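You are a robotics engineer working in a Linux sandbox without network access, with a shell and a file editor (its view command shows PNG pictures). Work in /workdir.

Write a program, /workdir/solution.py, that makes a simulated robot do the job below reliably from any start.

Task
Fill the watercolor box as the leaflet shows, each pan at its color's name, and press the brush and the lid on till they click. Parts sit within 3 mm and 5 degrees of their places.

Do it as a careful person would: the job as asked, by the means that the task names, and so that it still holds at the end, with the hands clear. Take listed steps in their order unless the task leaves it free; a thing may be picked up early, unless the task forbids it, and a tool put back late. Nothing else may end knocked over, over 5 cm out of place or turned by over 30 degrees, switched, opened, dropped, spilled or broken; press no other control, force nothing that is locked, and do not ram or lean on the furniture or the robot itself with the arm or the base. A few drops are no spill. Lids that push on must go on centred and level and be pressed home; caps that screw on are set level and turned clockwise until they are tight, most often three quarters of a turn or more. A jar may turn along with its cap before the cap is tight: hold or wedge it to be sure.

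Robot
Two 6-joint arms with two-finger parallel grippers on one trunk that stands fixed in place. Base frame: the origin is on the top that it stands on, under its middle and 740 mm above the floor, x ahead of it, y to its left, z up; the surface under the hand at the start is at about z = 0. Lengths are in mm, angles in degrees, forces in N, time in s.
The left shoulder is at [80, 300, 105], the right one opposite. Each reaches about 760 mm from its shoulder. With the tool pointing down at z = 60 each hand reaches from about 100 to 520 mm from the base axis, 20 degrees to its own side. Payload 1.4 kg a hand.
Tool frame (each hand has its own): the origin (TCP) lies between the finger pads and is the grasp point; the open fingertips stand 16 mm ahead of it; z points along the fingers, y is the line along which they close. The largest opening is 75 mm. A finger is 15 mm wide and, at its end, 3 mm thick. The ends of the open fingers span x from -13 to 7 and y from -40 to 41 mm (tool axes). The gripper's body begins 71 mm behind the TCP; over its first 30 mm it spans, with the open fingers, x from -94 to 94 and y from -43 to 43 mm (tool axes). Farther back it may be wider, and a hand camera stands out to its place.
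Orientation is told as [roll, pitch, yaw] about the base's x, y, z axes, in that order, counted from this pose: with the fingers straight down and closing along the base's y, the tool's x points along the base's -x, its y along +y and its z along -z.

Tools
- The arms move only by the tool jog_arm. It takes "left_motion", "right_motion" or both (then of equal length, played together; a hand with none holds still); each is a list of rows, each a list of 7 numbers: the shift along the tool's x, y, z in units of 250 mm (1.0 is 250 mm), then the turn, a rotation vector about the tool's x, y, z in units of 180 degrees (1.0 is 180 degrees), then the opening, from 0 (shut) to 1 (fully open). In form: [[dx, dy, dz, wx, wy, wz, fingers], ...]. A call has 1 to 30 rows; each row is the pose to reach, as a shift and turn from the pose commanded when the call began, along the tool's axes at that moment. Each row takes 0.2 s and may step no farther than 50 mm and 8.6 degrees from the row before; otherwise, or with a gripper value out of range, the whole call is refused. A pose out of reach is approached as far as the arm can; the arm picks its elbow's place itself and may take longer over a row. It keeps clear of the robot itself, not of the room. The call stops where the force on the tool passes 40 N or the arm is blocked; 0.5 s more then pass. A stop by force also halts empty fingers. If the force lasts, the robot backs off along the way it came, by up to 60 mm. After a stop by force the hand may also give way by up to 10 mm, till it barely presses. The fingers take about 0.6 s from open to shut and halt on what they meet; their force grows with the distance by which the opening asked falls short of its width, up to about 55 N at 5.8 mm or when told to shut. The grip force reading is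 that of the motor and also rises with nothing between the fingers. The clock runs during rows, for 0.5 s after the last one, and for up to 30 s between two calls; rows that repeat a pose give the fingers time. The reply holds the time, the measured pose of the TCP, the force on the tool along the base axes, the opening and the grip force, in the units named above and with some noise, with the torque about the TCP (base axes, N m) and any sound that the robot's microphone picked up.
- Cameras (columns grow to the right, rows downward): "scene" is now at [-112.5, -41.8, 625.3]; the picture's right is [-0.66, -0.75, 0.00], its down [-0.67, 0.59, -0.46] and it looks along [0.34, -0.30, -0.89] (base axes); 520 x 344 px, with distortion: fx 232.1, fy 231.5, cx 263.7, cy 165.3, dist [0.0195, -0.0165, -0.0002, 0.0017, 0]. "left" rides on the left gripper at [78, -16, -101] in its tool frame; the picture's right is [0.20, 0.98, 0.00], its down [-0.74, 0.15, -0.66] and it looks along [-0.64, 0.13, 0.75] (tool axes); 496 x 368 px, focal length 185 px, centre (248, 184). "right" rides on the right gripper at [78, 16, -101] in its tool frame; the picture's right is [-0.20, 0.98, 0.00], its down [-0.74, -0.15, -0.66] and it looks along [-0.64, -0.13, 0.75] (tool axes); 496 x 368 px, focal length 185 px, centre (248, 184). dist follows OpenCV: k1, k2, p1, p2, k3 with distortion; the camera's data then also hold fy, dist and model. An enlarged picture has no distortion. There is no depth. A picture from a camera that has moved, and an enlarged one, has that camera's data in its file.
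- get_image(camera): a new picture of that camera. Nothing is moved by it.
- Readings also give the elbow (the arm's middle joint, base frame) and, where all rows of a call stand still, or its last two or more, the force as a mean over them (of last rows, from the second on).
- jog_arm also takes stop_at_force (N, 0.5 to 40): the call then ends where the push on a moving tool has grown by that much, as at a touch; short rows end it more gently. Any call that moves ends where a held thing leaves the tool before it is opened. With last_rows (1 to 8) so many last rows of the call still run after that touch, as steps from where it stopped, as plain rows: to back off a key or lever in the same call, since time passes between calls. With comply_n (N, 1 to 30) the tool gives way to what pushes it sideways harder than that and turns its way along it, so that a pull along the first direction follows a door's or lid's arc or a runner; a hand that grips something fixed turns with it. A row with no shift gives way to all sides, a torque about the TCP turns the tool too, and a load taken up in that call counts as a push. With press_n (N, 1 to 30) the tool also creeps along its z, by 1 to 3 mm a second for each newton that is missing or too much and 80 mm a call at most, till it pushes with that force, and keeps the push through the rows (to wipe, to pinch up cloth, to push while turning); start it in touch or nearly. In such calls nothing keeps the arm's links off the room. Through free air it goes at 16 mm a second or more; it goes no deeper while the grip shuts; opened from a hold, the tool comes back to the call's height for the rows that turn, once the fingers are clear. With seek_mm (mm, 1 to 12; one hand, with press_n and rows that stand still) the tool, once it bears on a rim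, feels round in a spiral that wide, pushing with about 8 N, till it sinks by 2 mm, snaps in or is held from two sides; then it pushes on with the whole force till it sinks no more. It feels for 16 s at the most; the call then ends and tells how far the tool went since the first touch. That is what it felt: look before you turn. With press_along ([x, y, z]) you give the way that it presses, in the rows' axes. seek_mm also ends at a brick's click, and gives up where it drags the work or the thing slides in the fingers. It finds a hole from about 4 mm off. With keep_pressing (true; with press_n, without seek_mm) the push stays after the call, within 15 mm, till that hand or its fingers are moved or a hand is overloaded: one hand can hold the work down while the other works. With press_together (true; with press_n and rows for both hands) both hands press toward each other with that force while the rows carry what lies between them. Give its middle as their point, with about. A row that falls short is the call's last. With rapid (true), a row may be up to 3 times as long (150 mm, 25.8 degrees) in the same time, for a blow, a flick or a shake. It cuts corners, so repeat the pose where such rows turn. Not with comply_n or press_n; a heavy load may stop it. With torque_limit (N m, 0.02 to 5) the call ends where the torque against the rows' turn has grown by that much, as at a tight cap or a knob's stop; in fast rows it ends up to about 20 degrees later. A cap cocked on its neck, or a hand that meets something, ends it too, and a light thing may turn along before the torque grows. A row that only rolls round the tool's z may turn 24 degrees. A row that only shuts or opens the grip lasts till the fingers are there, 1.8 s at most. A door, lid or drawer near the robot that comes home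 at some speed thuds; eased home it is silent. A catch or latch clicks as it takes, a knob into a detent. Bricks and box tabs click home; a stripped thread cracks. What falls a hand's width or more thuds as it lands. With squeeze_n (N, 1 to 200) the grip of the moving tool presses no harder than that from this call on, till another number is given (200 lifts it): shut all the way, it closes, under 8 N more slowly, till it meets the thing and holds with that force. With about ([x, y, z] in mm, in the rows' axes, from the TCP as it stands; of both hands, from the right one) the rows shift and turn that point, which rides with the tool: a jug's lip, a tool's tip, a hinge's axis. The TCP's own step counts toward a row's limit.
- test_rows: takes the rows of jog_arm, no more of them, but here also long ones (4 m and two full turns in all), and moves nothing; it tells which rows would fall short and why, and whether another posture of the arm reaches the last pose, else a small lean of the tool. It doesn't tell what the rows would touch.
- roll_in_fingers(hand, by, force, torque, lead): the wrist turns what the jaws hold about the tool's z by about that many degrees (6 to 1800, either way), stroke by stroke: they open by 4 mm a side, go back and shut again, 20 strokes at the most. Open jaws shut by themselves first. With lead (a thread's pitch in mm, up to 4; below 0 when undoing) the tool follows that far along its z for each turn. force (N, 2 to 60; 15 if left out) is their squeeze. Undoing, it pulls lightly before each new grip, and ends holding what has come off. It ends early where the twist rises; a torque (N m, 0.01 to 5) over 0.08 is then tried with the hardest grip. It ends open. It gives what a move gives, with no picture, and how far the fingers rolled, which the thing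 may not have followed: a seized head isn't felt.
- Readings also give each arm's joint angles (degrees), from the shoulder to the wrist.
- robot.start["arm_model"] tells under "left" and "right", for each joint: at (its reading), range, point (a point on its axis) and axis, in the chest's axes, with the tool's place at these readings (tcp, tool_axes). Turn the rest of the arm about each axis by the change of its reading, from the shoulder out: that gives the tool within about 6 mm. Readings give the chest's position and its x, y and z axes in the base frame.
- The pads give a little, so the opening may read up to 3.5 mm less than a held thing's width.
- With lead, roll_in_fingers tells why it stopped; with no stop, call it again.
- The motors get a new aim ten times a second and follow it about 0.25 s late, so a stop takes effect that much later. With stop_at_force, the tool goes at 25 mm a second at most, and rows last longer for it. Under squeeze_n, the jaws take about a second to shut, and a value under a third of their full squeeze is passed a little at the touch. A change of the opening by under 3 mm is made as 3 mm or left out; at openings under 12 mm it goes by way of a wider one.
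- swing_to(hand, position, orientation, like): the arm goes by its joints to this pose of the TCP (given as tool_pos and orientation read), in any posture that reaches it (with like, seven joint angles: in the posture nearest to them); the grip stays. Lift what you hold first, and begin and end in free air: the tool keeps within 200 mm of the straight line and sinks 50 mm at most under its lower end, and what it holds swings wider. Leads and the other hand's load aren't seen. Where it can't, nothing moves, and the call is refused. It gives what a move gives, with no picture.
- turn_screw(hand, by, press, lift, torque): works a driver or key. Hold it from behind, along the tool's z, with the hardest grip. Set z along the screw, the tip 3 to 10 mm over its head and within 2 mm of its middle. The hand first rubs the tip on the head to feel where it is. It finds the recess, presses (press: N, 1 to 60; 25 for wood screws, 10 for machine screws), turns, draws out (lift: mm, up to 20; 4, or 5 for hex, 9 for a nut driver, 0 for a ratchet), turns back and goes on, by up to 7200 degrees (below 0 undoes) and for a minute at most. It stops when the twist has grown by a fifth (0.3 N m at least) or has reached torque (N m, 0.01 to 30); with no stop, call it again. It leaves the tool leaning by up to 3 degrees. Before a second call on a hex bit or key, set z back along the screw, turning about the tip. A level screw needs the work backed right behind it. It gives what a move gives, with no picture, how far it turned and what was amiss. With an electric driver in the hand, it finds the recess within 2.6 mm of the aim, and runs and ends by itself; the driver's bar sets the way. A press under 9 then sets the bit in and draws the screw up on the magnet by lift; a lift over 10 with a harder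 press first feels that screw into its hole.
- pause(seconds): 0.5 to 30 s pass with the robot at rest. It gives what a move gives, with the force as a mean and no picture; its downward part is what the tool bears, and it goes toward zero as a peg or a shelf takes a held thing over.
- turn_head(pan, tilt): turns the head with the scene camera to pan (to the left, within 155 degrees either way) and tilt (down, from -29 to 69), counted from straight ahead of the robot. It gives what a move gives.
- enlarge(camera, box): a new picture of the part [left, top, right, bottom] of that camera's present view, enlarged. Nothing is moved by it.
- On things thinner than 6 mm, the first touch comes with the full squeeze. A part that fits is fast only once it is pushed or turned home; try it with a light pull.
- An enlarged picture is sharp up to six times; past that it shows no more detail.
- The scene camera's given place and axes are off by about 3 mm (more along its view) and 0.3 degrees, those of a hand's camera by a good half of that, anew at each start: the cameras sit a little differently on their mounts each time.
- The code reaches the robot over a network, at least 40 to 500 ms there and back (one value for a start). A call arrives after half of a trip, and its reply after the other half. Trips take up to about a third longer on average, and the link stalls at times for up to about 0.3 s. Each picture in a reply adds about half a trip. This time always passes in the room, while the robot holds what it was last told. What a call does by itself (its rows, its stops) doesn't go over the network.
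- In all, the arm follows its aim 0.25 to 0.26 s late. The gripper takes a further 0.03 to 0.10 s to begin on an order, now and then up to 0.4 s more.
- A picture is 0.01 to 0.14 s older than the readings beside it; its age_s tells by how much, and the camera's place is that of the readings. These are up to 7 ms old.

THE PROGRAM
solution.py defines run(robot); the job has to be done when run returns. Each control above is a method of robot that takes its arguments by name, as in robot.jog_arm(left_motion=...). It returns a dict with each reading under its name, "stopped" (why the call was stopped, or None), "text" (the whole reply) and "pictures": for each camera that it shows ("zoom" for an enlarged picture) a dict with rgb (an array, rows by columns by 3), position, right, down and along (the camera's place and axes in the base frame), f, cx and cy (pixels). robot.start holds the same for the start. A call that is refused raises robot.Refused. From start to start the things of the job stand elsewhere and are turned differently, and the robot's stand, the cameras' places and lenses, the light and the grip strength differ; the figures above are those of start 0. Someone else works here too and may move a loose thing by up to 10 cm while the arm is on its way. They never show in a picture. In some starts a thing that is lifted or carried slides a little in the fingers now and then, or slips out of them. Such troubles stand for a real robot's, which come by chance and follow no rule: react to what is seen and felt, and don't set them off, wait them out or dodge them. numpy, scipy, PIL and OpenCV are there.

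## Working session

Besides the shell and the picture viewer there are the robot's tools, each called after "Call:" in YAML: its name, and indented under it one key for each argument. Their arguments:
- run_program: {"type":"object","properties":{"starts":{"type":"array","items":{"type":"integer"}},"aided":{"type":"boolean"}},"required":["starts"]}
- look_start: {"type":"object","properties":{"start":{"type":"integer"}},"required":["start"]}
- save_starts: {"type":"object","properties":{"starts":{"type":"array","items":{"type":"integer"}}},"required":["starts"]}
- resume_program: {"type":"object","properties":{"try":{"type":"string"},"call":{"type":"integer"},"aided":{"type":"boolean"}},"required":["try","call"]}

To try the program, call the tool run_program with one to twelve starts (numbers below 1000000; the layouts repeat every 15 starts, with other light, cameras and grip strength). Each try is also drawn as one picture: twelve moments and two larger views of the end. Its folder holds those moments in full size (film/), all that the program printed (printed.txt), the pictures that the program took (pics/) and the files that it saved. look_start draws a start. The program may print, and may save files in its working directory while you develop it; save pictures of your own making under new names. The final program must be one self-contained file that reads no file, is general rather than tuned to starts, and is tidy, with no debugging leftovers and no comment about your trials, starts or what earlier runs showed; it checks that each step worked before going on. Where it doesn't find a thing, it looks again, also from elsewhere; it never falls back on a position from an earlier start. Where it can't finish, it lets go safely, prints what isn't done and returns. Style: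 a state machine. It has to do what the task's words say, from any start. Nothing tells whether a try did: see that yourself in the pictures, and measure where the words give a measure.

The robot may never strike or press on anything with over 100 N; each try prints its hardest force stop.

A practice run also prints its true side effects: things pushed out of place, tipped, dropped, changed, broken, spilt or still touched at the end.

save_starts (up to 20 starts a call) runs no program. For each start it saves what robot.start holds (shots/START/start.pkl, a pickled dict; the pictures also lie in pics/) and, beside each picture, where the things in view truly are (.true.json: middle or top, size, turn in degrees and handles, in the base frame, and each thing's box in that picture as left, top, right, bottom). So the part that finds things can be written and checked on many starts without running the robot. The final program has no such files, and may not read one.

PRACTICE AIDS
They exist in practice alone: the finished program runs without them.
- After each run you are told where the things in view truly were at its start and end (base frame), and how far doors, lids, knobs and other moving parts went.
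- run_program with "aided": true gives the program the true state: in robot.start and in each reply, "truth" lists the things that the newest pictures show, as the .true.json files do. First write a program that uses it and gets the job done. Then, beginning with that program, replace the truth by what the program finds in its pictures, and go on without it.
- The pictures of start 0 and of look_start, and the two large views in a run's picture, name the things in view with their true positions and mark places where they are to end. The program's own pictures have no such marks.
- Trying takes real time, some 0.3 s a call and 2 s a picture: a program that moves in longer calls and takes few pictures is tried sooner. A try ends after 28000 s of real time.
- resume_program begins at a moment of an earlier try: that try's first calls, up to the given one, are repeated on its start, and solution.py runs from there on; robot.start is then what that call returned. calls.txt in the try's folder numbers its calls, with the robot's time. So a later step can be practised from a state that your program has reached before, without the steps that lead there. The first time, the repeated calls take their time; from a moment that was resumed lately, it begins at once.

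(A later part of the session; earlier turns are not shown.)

View /workdir/pics/m0.png

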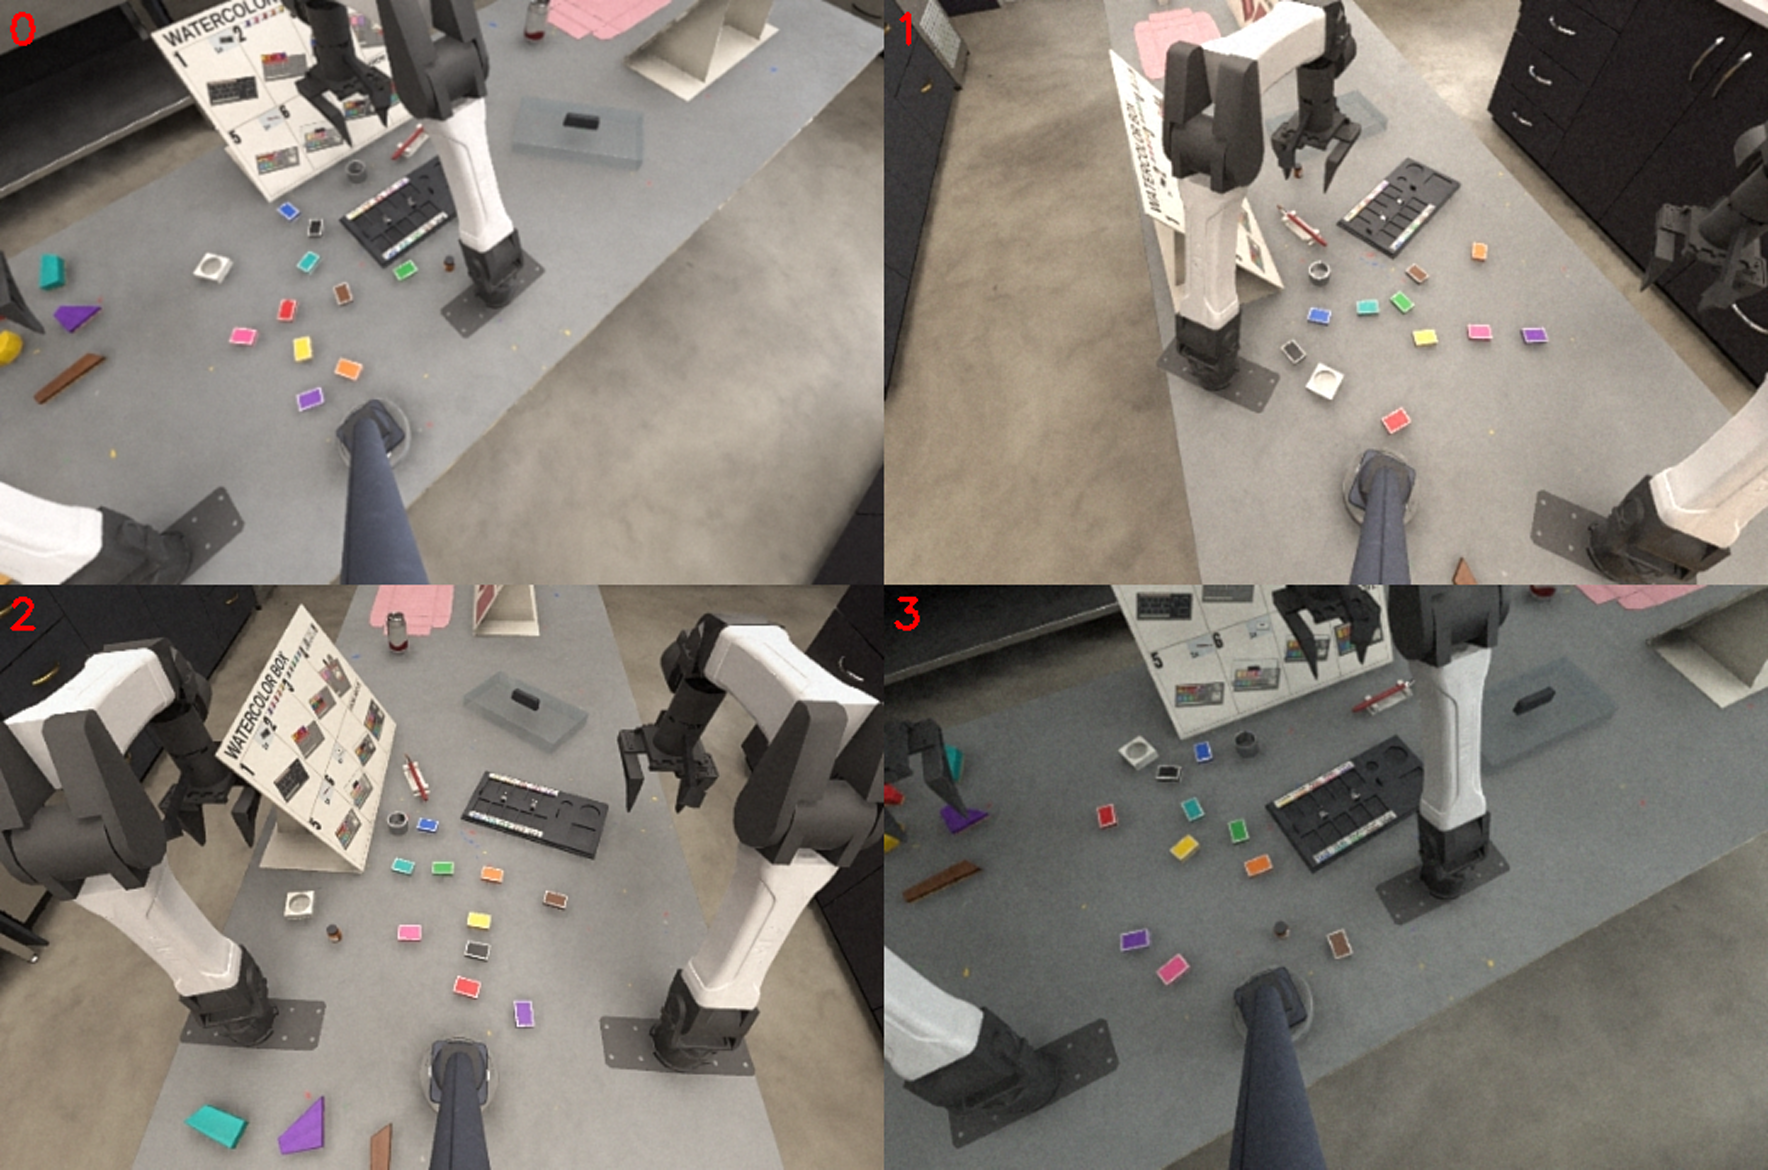

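View /workdir/pics/m1.png

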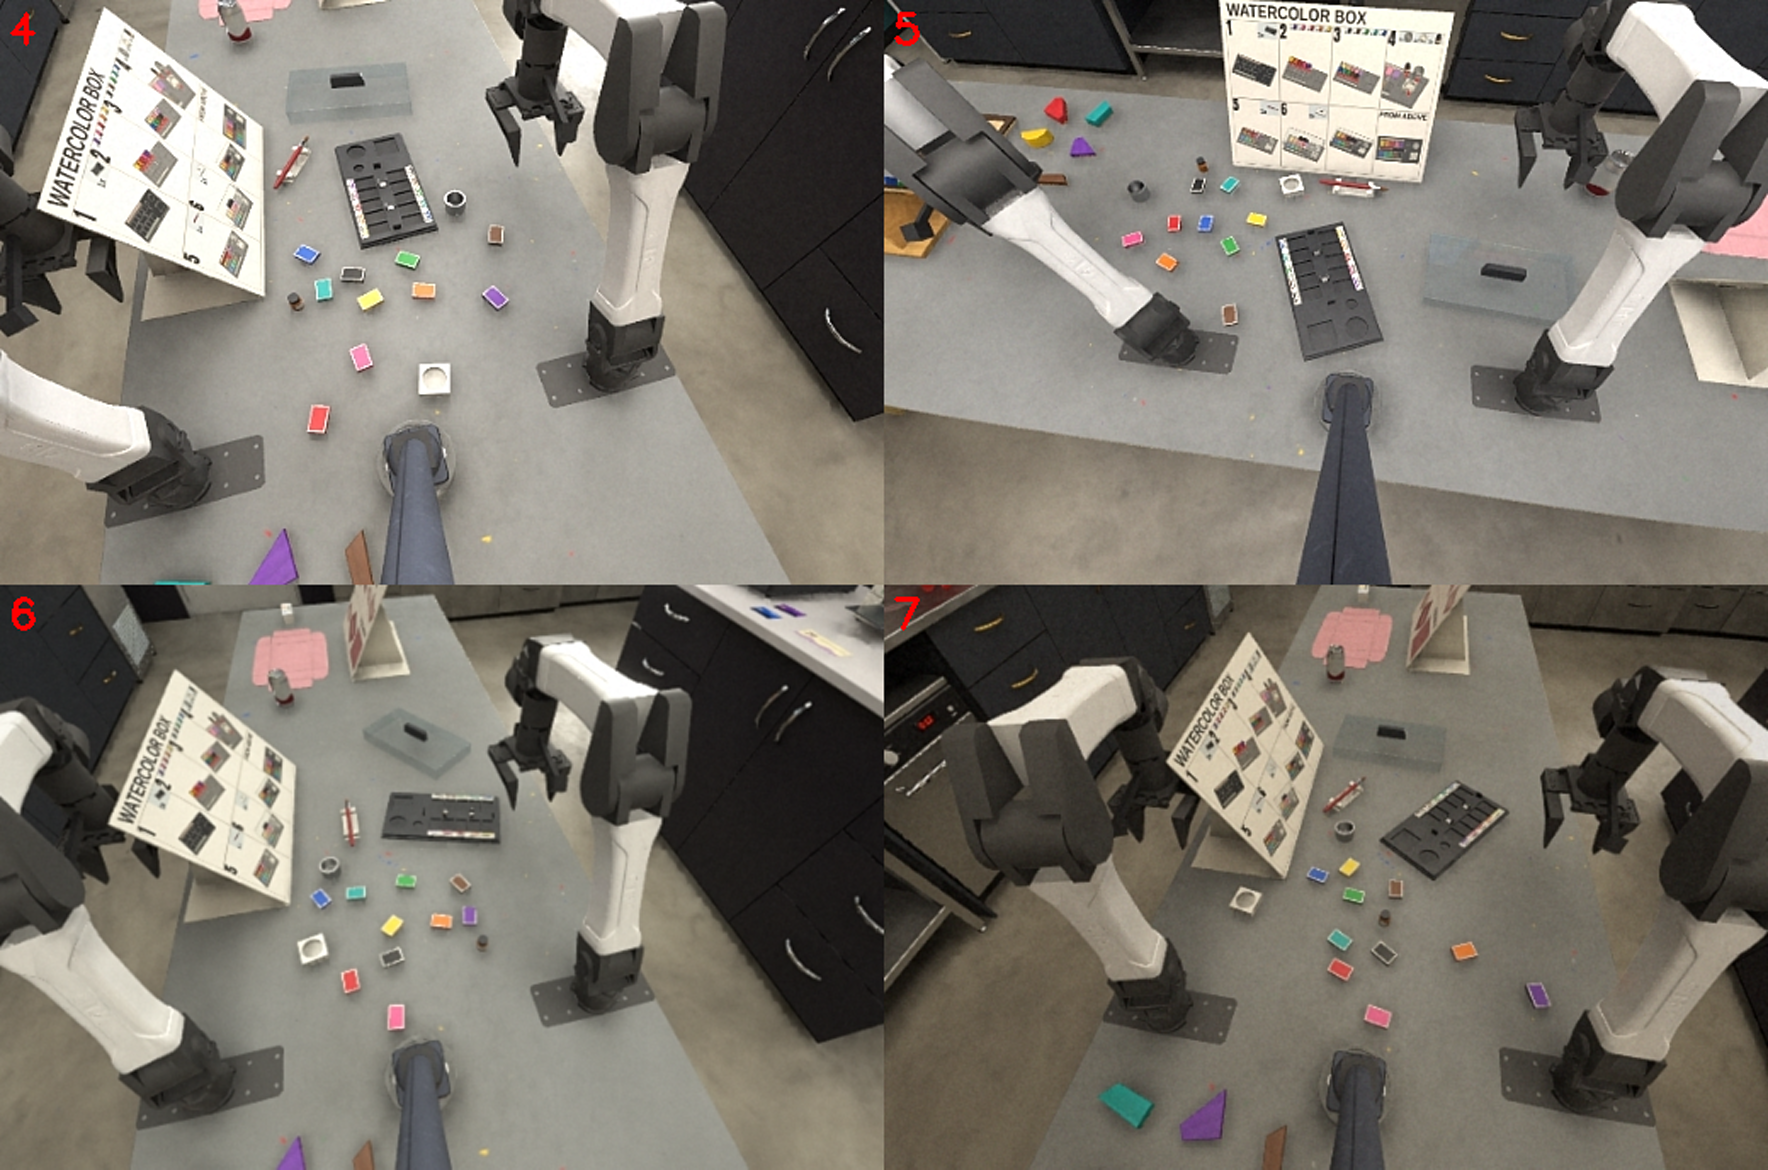

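View /workdir/pics/m2.png

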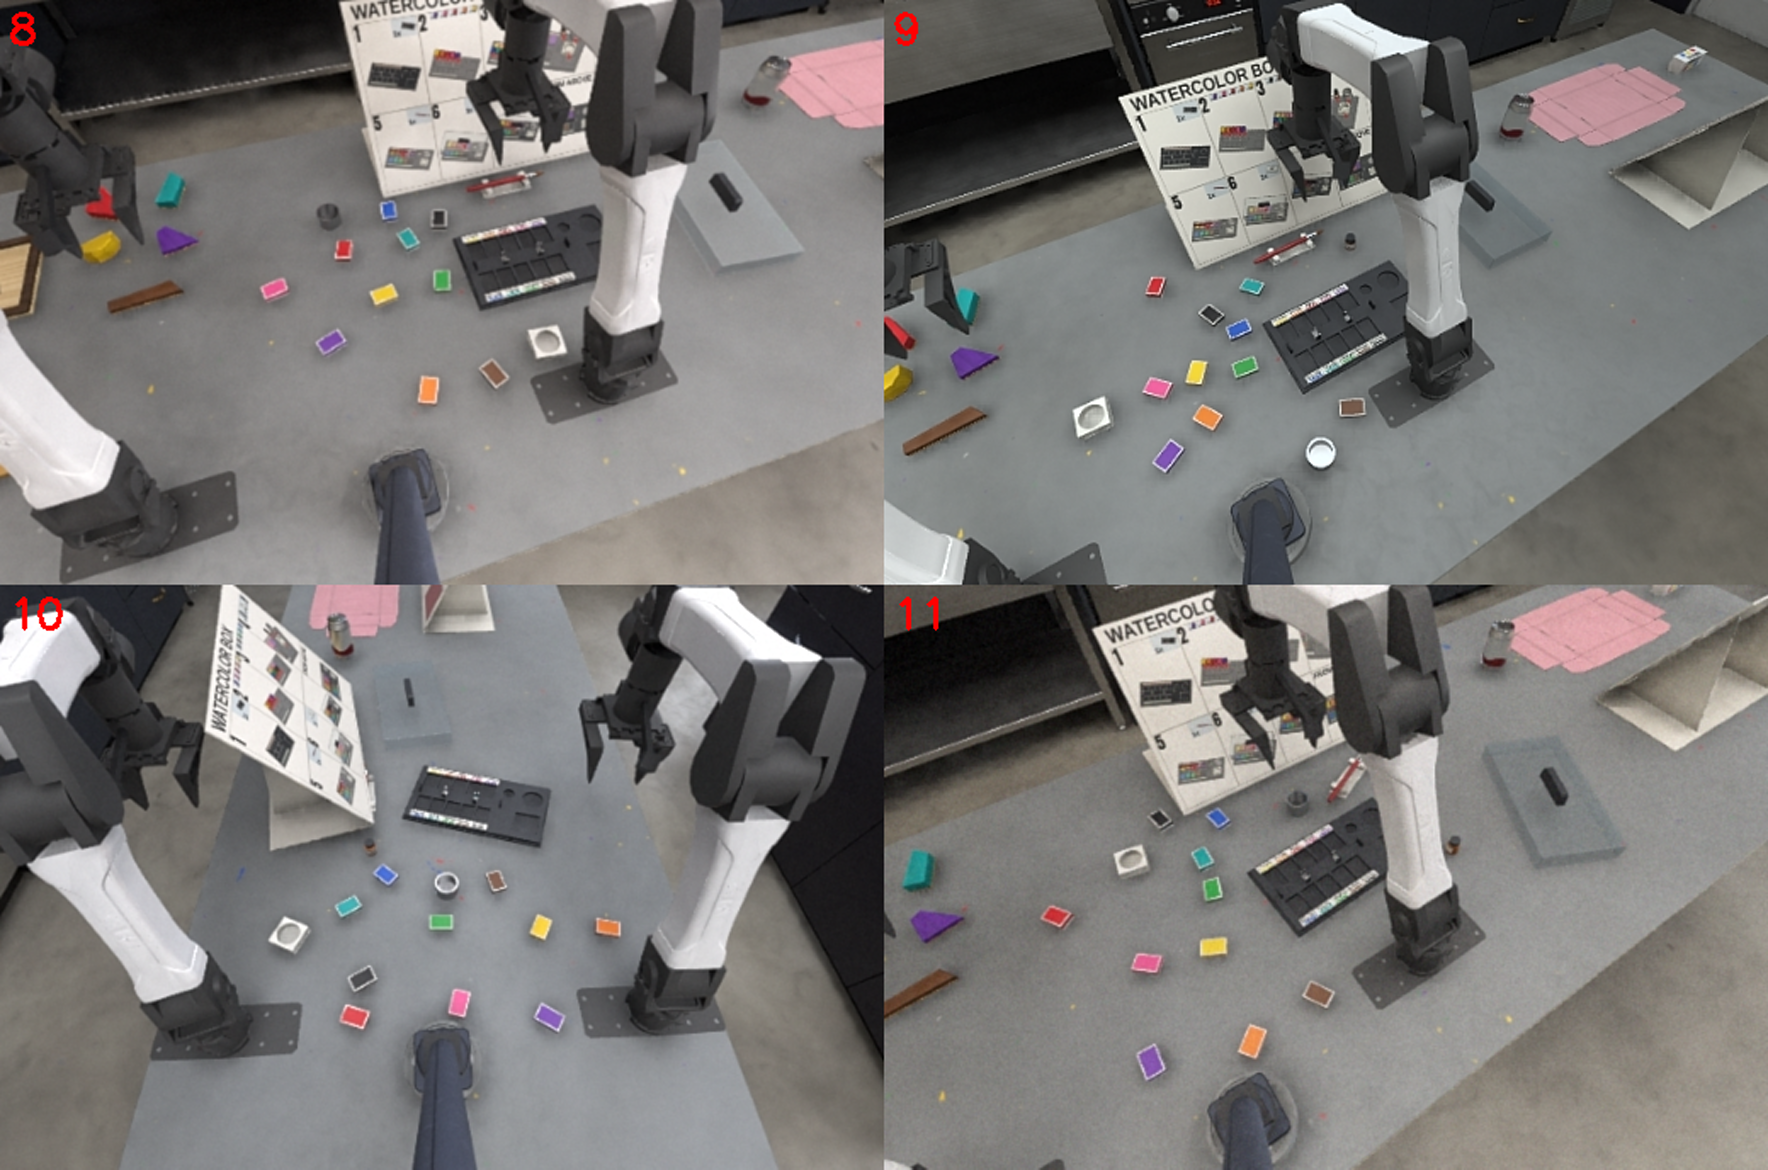

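View /workdir/pics/m3.png

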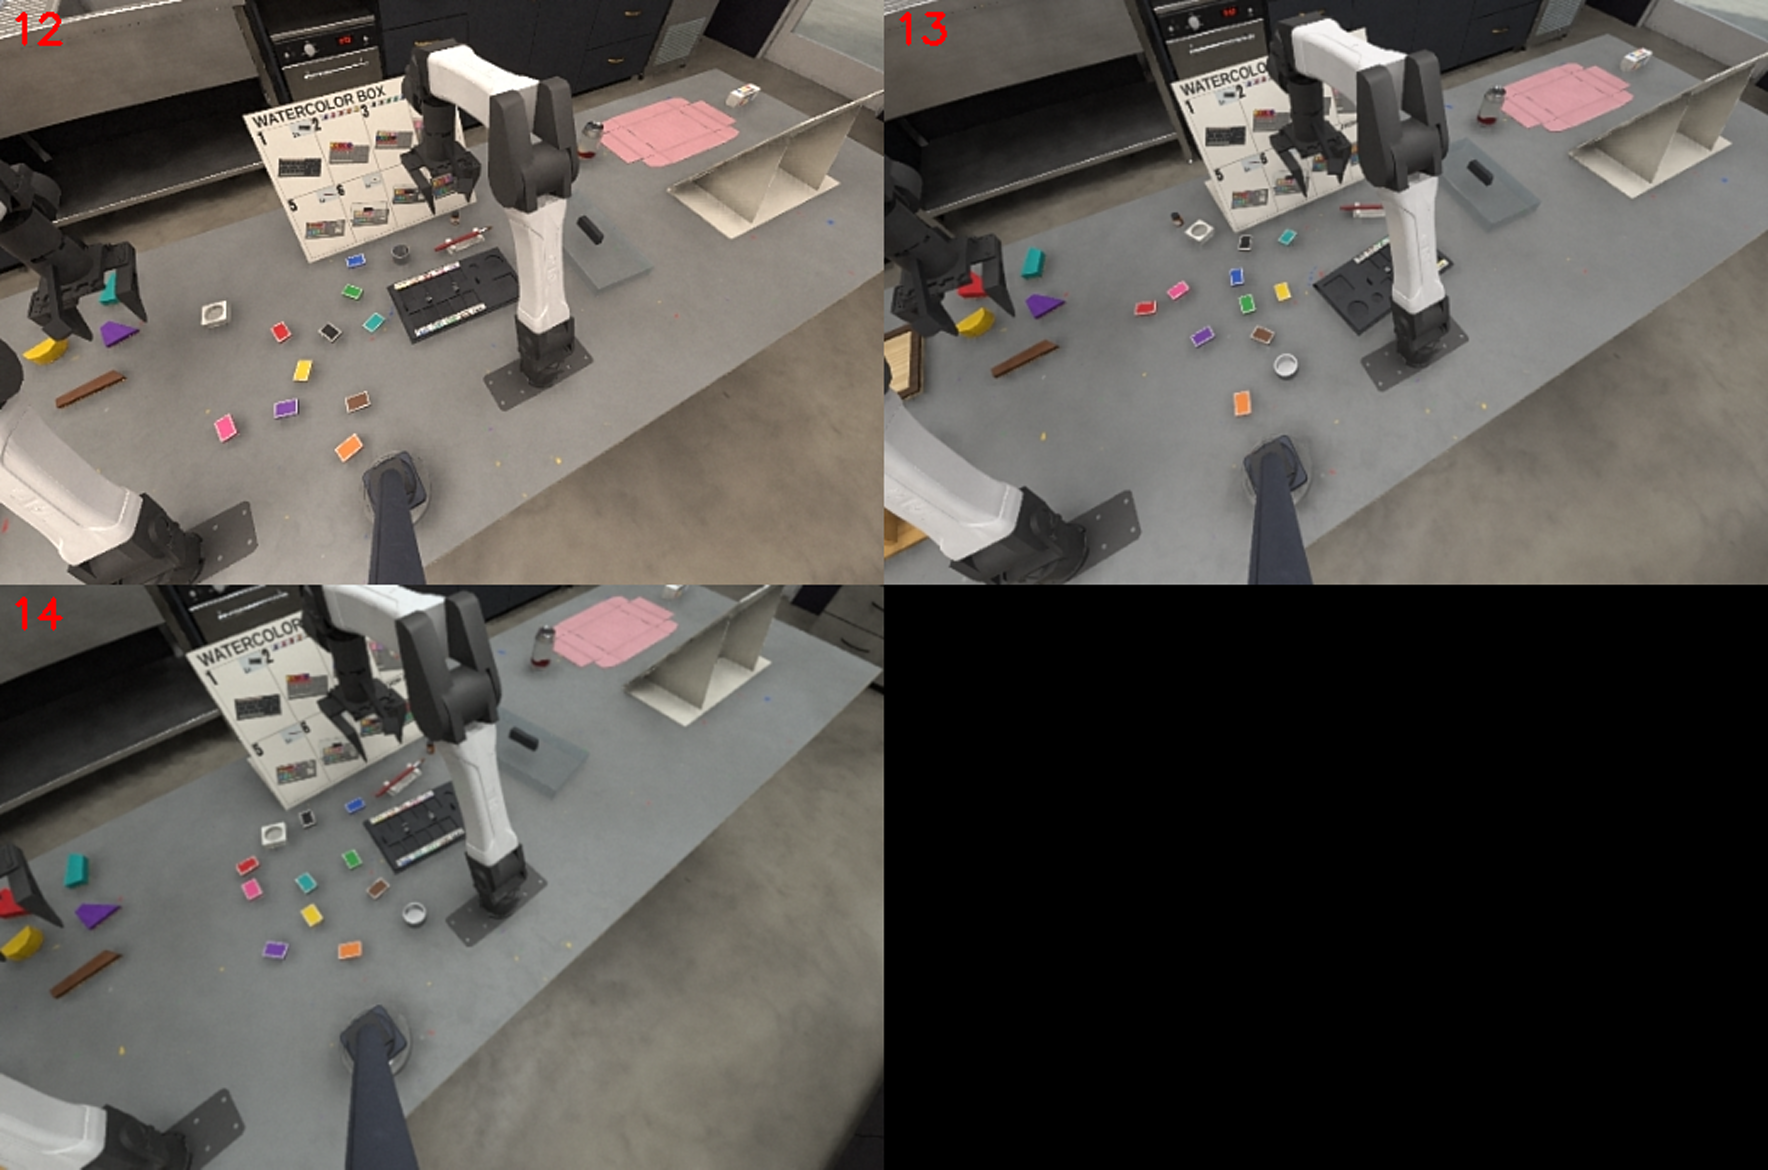

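```bash
cd /workdir; cat > solution.py <<'EOF'
import numpy as np, pickle
def run(robot):
    out=[]
    r=robot.turn_head(pan=2,tilt=45)
    print(r['text']); print(r['pictures'].keys())
    r=robot.get_image(camera='scene'); out.append(r)
    p=r['pictures']['scene']
    def proj(P):
        d=np.array(P,float)-p['position']
        return p['cx']+p['f']*d@p['right']/(d@p['along']), p['cy']+p['f']*d@p['down']/(d@p['along'])
    def z(P,w):
        u,v=proj(P)
        h=w*344/520
        r=robot.enlarge(camera='scene',box=[int(u-w/2),int(v-h/2),int(u+w/2),int(v+h/2)])
        q=r['pictures']['zoom']
        print({k:(v if k!='rgb' else v.shape) for k,v in q.items()})
        out.append(r)
    z([560,60,140],170)
    for y in (200,100,0,-90):
        z([600,y,190],60)
        z([520,y,70],60)
    z([211,64,14],120)
    z([211,64,14],60)
    z([449,35,17],60)
    z([255,-251,30],130)
    z([440,380,15],90)
    print(r['text'])
    pickle.dump(out,open('out.pkl','wb'))
EOF
```

```text
(no output)
```

Call:
run_program:
  starts: [5]
  aided: true

```text
start 5: the program ran to its end; ended at 4 s after 16 calls; force stops 0; side effects: none; picture: runs/003_start5/film.png
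truly, at the start (base frame, mm): watercolor tray middle [211.0, 64.0, 14.0], turned -158.0 degrees; yellow paint pan middle [339.0, 223.0, 7.0], turned -7.0 degrees; orange paint pan middle [218.0, 371.0, 7.0], turned 156.0 degrees; red paint pan middle [308.0, 387.0, 7.0], turned 105.0 degrees; pink paint pan middle [261.0, 457.0, 7.0], turned 29.0 degrees; blue paint pan middle [316.0, 323.0, 7.0], turned -86.0 degrees; teal paint pan middle [423.0, 301.0, 7.0], turned 67.0 degrees; green paint pan middle [270.0, 261.0, 7.0], turned -51.0 degrees; brown paint pan middle [127.0, 225.0, 7.0], turned -71.0 degrees; black paint pan middle [413.0, 368.0, 7.0], turned -86.0 degrees; amber vial middle [468.0, 375.0, 15.0], turned 102.0 degrees; steel water cup middle [377.0, 487.0, 14.0], turned 119.0 degrees; square mixing dish middle [437.0, 168.0, 9.0], turned -157.0 degrees; travel brush middle [449.0, 35.0, 17.0], turned -92.0 degrees; clear lid middle [255.0, -251.0, 30.0], turned 86.0 degrees; wine can middle [510.0, -475.0, 48.0], turned 90.0 degrees
truly, at the end (base frame, mm): watercolor tray middle [211.0, 64.0, 14.0], turned -158.0 degrees; yellow paint pan middle [339.0, 223.0, 7.0], turned -7.0 degrees; orange paint pan middle [218.0, 371.0, 7.0], turned 156.0 degrees; red paint pan middle [308.0, 387.0, 7.0], turned 105.0 degrees; pink paint pan middle [261.0, 457.0, 7.0], turned 29.0 degrees; blue paint pan middle [316.0, 323.0, 7.0], turned -86.0 degrees; teal paint pan middle [423.0, 301.0, 7.0], turned 67.0 degrees; green paint pan middle [270.0, 261.0, 7.0], turned -51.0 degrees; brown paint pan middle [127.0, 225.0, 7.0], turned -71.0 degrees; black paint pan middle [413.0, 368.0, 7.0], turned -86.0 degrees; amber vial middle [468.0, 375.0, 15.0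], turned 102.0 degrees; steel water cup middle [377.0, 487.0, 14.0], turned 119.0 degrees; square mixing dish middle [437.0, 168.0, 9.0], turned -157.0 degrees; travel brush middle [449.0, 35.0, 17.0], turned -92.0 degrees; clear lid middle [255.0, -251.0, 30.0], turned 86.0 degrees; wine can middle [510.0, -475.0, 48.0], turned 90.0 degrees
), 'right': array([ 0.0354, -0.9994,  0.    ]), 'down': array([-0.7063, -0.025 , -0.7075]), 'along': array([ 0.707 ,  0.0251, -0.7067]), 'f': 1906.7, 'cx': 439.2, 'cy': 214.7, 'age_s': 0.035, 'rgb': (347, 520, 3)}
{'position': array([-78.7,   2.9, 648.1]), 'right': array([ 0.0354, -0.9994,  0.    ]), 'down': array([-0.7063, -0.025 , -0.7075]), 'along': array([ 0.707 ,  0.0251, -0.7067]), 'f': 1903.9, 'cx': 196.8, 'cy': 548.1, 'age_s': 0.015, 'rgb': (347, 520, 3)}
{'position': array([-78.7,   2.9, 648.1]), 'right': array([ 0.0354, -0.9994,  0.    ]), 'down': array([-0.7063, -0.025 , -0.7075]), 'along': array([ 0.707 ,  0.0251, -0.7067]), 'f': 1903.9, 'cx': 205.9, 'cy': 210.5, 'age_s': 0.038, 'rgb': (347, 520, 3)}
{'position': array([-78.7,   2.9, 648.1]), 'right': array([ 0.0354, -0.9994,  0.    ]), 'down': array([-0.7063, -0.025 , -0.7075]), 'along': array([ 0.707 ,  0.0251, -0.7067]), 'f': 1903.9, 'cx': -9.6, 'cy': 539.6, 'age_s': 0.018, 'rgb': (347, 520, 3)}
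{'position': array([-78.7,   2.9, 648.1]), 'right': array([ 0.0354, -0.9994,  0.    ]), 'down': array([-0.7063, -0.025 , -0.7075]), 'along': array([ 0.707 ,  0.0251, -0.7067]), 'f': 1903.9, 'cx': 7.1, 'cy': 202.1, 'age_s': 0.018, 'rgb': (347, 520, 3)}
{'position': array([-78.7,   2.9, 648.1]), 'right': array([ 0.0354, -0.9994,  0.    ]), 'down': array([-0.7063, -0.025 , -0.7075]), 'along': array([ 0.707 ,  0.0251, -0.7067]), 'f': 955.4, 'cx': 336.8, 'cy': -179.1, 'age_s': 0.018, 'rgb': (347, 520, 3)}
{'position': array([-78.7,   2.9, 648.1]), 'right': array([ 0.0354, -0.9994,  0.    ]), 'down': array([-0.7063, -0.025 , -0.7075]), 'along': array([ 0.707 ,  0.0251, -0.7067]), 'f': 1912.3, 'cx': 413.7, 'cy': -527.7, 'age_s': 0.032, 'rgb': (347, 520, 3)}
{'position': array([-78.7,   2.9, 648.1]), 'right': array([ 0.0354, -0.9994,  0.    ]), 'down': array([-0.7063, -0.025 , -0.7075]), 'along': array([ 0.707 ,  0.0251, -0.7067]), 'f': 1906.7, 'cx': 292.2, 'cy': 6.5, 'age_s': 0.045, 'rgb': (347, 520, 3)}
{'position': array([-78.7,   2.9, 648.1]), 'right': array([ 0.0354, -0.9994,  0.    ]), 'down': array([-0.7063, -0.025 , -0.7075]), 'along': array([ 0.707 ,  0.0251, -0.7067]), 'f': 887.7, 'cx': -89.1, 'cy': -99.4, 'age_s': 0.035, 'rgb': (347, 520, 3)}
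{'position': array([-78.7,   2.9, 648.1]), 'right': array([ 0.0354, -0.9994,  0.    ]), 'down': array([-0.7063, -0.025 , -0.7075]), 'along': array([ 0.707 ,  0.0251, -0.7067]), 'f': 1269.3, 'cx': 816.7, 'cy': 65.3, 'age_s': 0.039, 'rgb': (347, 520, 3)}
taken
```

```bash
cd /workdir; ls runs/003_start5 runs/003_start5/*; head -c 2500 runs/003_start5/printed.txt; cat runs/003_start5/calls.txt; cat > mont.py <<'EOF'
import sys,cv2,numpy as np
def mont(files,out,cols=3,scale=1.0):
    ims=[cv2.imread(f) if isinstance(f,str) else f for f in files]
    h=max(i.shape[0] for i in ims); w=max(i.shape[1] for i in ims)
    rows=(len(ims)+cols-1)//cols
    m=np.zeros((rows*h,cols*w,3),np.uint8)
    for k,i in enumerate(ims):
        m[k//cols*h:k//cols*h+i.shape[0],k%cols*w:k%cols*w+i.shape[1]]=i
    if scale!=1: m=cv2.resize(m,None,fx=scale,fy=scale,interpolation=cv2.INTER_CUBIC if scale>1 else cv2.INTER_AREA)
    cv2.imwrite(out,m)
if __name__=='__main__':
    mont(sys.argv[4:],sys.argv[1],int(sys.argv[2]),float(sys.argv[3]))
EOF
python3 mont.py pics/a.png 3 1.1 $(ls runs/003_start5/pics/*zoom*.png | head -9); python3 mont.py pics/b.png 3 1.1 $(ls runs/003_start5/pics/*zoom*.png | tail -5)
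```

```text
runs/003_start5/calls.txt
runs/003_start5/film.png
runs/003_start5/out.pkl
runs/003_start5/printed.txt
runs/003_start5/solution.py

runs/003_start5:
calls.txt
film
film.png
out.pkl
pics
printed.txt
solution.py

runs/003_start5/film:
00_0s.png
01_0s.png
02_0s.png
03_1s.png
04_1s.png
05_1s.png
06_1s.png
07_1s.png
08_1s.png
09_4s.png
10_4s.png
11_4s.png

runs/003_start5/pics:
000_left.json
000_left.png
000_right.json
000_right.png
000_scene.json
000_scene.png
002_scene.json
002_scene.png
003_zoom.json
003_zoom.png
004_zoom.json
004_zoom.png
005_zoom.json
005_zoom.png
006_zoom.json
006_zoom.png
007_zoom.json
007_zoom.png
008_zoom.json
008_zoom.png
009_zoom.json
009_zoom.png
010_zoom.json
010_zoom.png
011_zoom.json
011_zoom.png
012_zoom.json
012_zoom.png
013_zoom.json
013_zoom.png
014_zoom.json
014_zoom.png
015_zoom.json
015_zoom.png
016_zoom.json
016_zoom.png
t: 1.3
left_tool_pos: [187.3, 626.4, 111.8]
left_orientation: [0.4, 0.0, 0.1]
left_ft_force: [0.0, -0.2, -0.7]
left_torque: [0.01, 0.03, -0.03]
left_width: 75.0
left_grip_force: 0.0
left_joint angles: [-62.2, 21.1, 0.0, 82.5, 76.1, 90.2, -62.0]
left_elbow: [114.0, 402.1, 351.1]
right_tool_pos: [397.6, -298.1, 131.0]
right_orientation: [0.1, 0.0, -0.3]
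right_ft_force: [0.0, -0.2, 0.2]
right_torque: [0.0, 0.0, 0.0]
right_width: 75.0
right_grip_force: 0.0
right_joint angles: [0.2, 24.8, 0.0, 72.9, 82.3, 89.9, 0.4]
right_elbow: [190.8, -300.0, 345.0]
chest position: [-0.0, -0.1, 105.1]
chest axes: [[1.0, 0.0, 0.0], [0.0, 1.0, 0.0], [0.0, 0.0, 1.0]]
head pan, tilt: [2.0, 45.0]
dict_keys([])
{'position': array([-78.7,   2.9, 648.1]), 'right': array([ 0.0354, -0.9994,  0.    ]), 'down': array([-0.7063, -0.025 , -0.7075]), 'along': array([ 0.707 ,  0.0251, -0.7067]), 'f': 674.6, 'cx': 289.9, 'cy': 252.3, 'age_s': 0.034, 'rgb': (347, 520, 3)}
{'position': array([-78.7,   2.9, 648.1]), 'right': array([ 0.0354, -0.9994,  0.    ]), 'down': array([-0.7063, -0.025 , -0.7075]), 'along': array([ 0.707 ,  0.0251, -0.7067]), 'f': 1908.0, 'cx': 672.9, 'cy': 557.6, 'age_s': 0.034, 'rgb': (347, 520, 3)}
{'position': array([-78.7,   2.9, 648.1]), 'right': array([ 0.0354, -0.9994,  0.    ]), 'down': array([-0.7063, -0.025 , -0.7075]), 'along': array([ 0.707 ,  0.0251, -0.7067]), 'f': 1899.7, 'cx': 662.7, 'cy': 219.1, 'age_s': 0.031, 'rgb': (347, 520, 3)}
{'position': array([-78.7,   2.9, 648.1]), 'right': array([ 0.0354, -0.9994,  0.    ]), 'down': array([-0.7063, -0.025 , -0.7075]), 'along': array([ 0.707 ,  0.0251, -0.7067]), 'f': 1906.7, 'cx': 439.2, 'cy': 549.0, 'age_s': 0.044, 'rgb': (347, 520, 3)}
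{'position': array([-78.7,   2.9, 648.1]), 'right': array([ 0.0354, -0.9994,  0.    ]), 'down': array([-0.7063, -0.025 , -0.7075]), 'along': array([ 0.707 ,  0.0251, -0.7067]), 'f': 1906.7, 'cx': 439.2, 'cy': 214.7, 'age_s': 0.035, 'rgb': (347, 520, 3)}
{'position': array([-78.7,   2.9, 648.1]), 'right': array([ 0.0354, -0.9994,  0.    ]), 'down': array([-0.7063, -0.025 , -0.7075]), 'along': array([ 0.707 ,  0.0251, -0.7067]), 'f': 1903.9, 'cx': 196.8, 'cy': 548.1, 'age_s': 0.015, 'rgb': (347, 520, 3)}
{'position': array([-78.7,   2.9, 648.1]), 'right': array([ 0.0354, -0.9994,  0.    ]), 'down': array([-0.7063, -0.025 , -0.7075]), 'along': array([ 0.707 ,  0.0251, -0.7067]), 'f': 1903.9, 'cx': 205.9, 'cy': 210.5, 'age_s': 0.038, 'rgb': (347, 520, 3)}
{'position': array([-78.7,  1 1.3 s turn_head
2 1.4 s get_image
3 1.6 s enlarge
4 1.8 s enlarge
5 2.1 s enlarge
6 2.3 s enlarge
7 2.5 s enlarge
8 2.7 s enlarge
9 2.9 s enlarge
10 3.1 s enlarge
11 3.3 s enlarge
12 3.5 s enlarge
13 3.6 s enlarge
14 3.8 s enlarge
15 4.0 s enlarge
16 4.2 s enlarge
```

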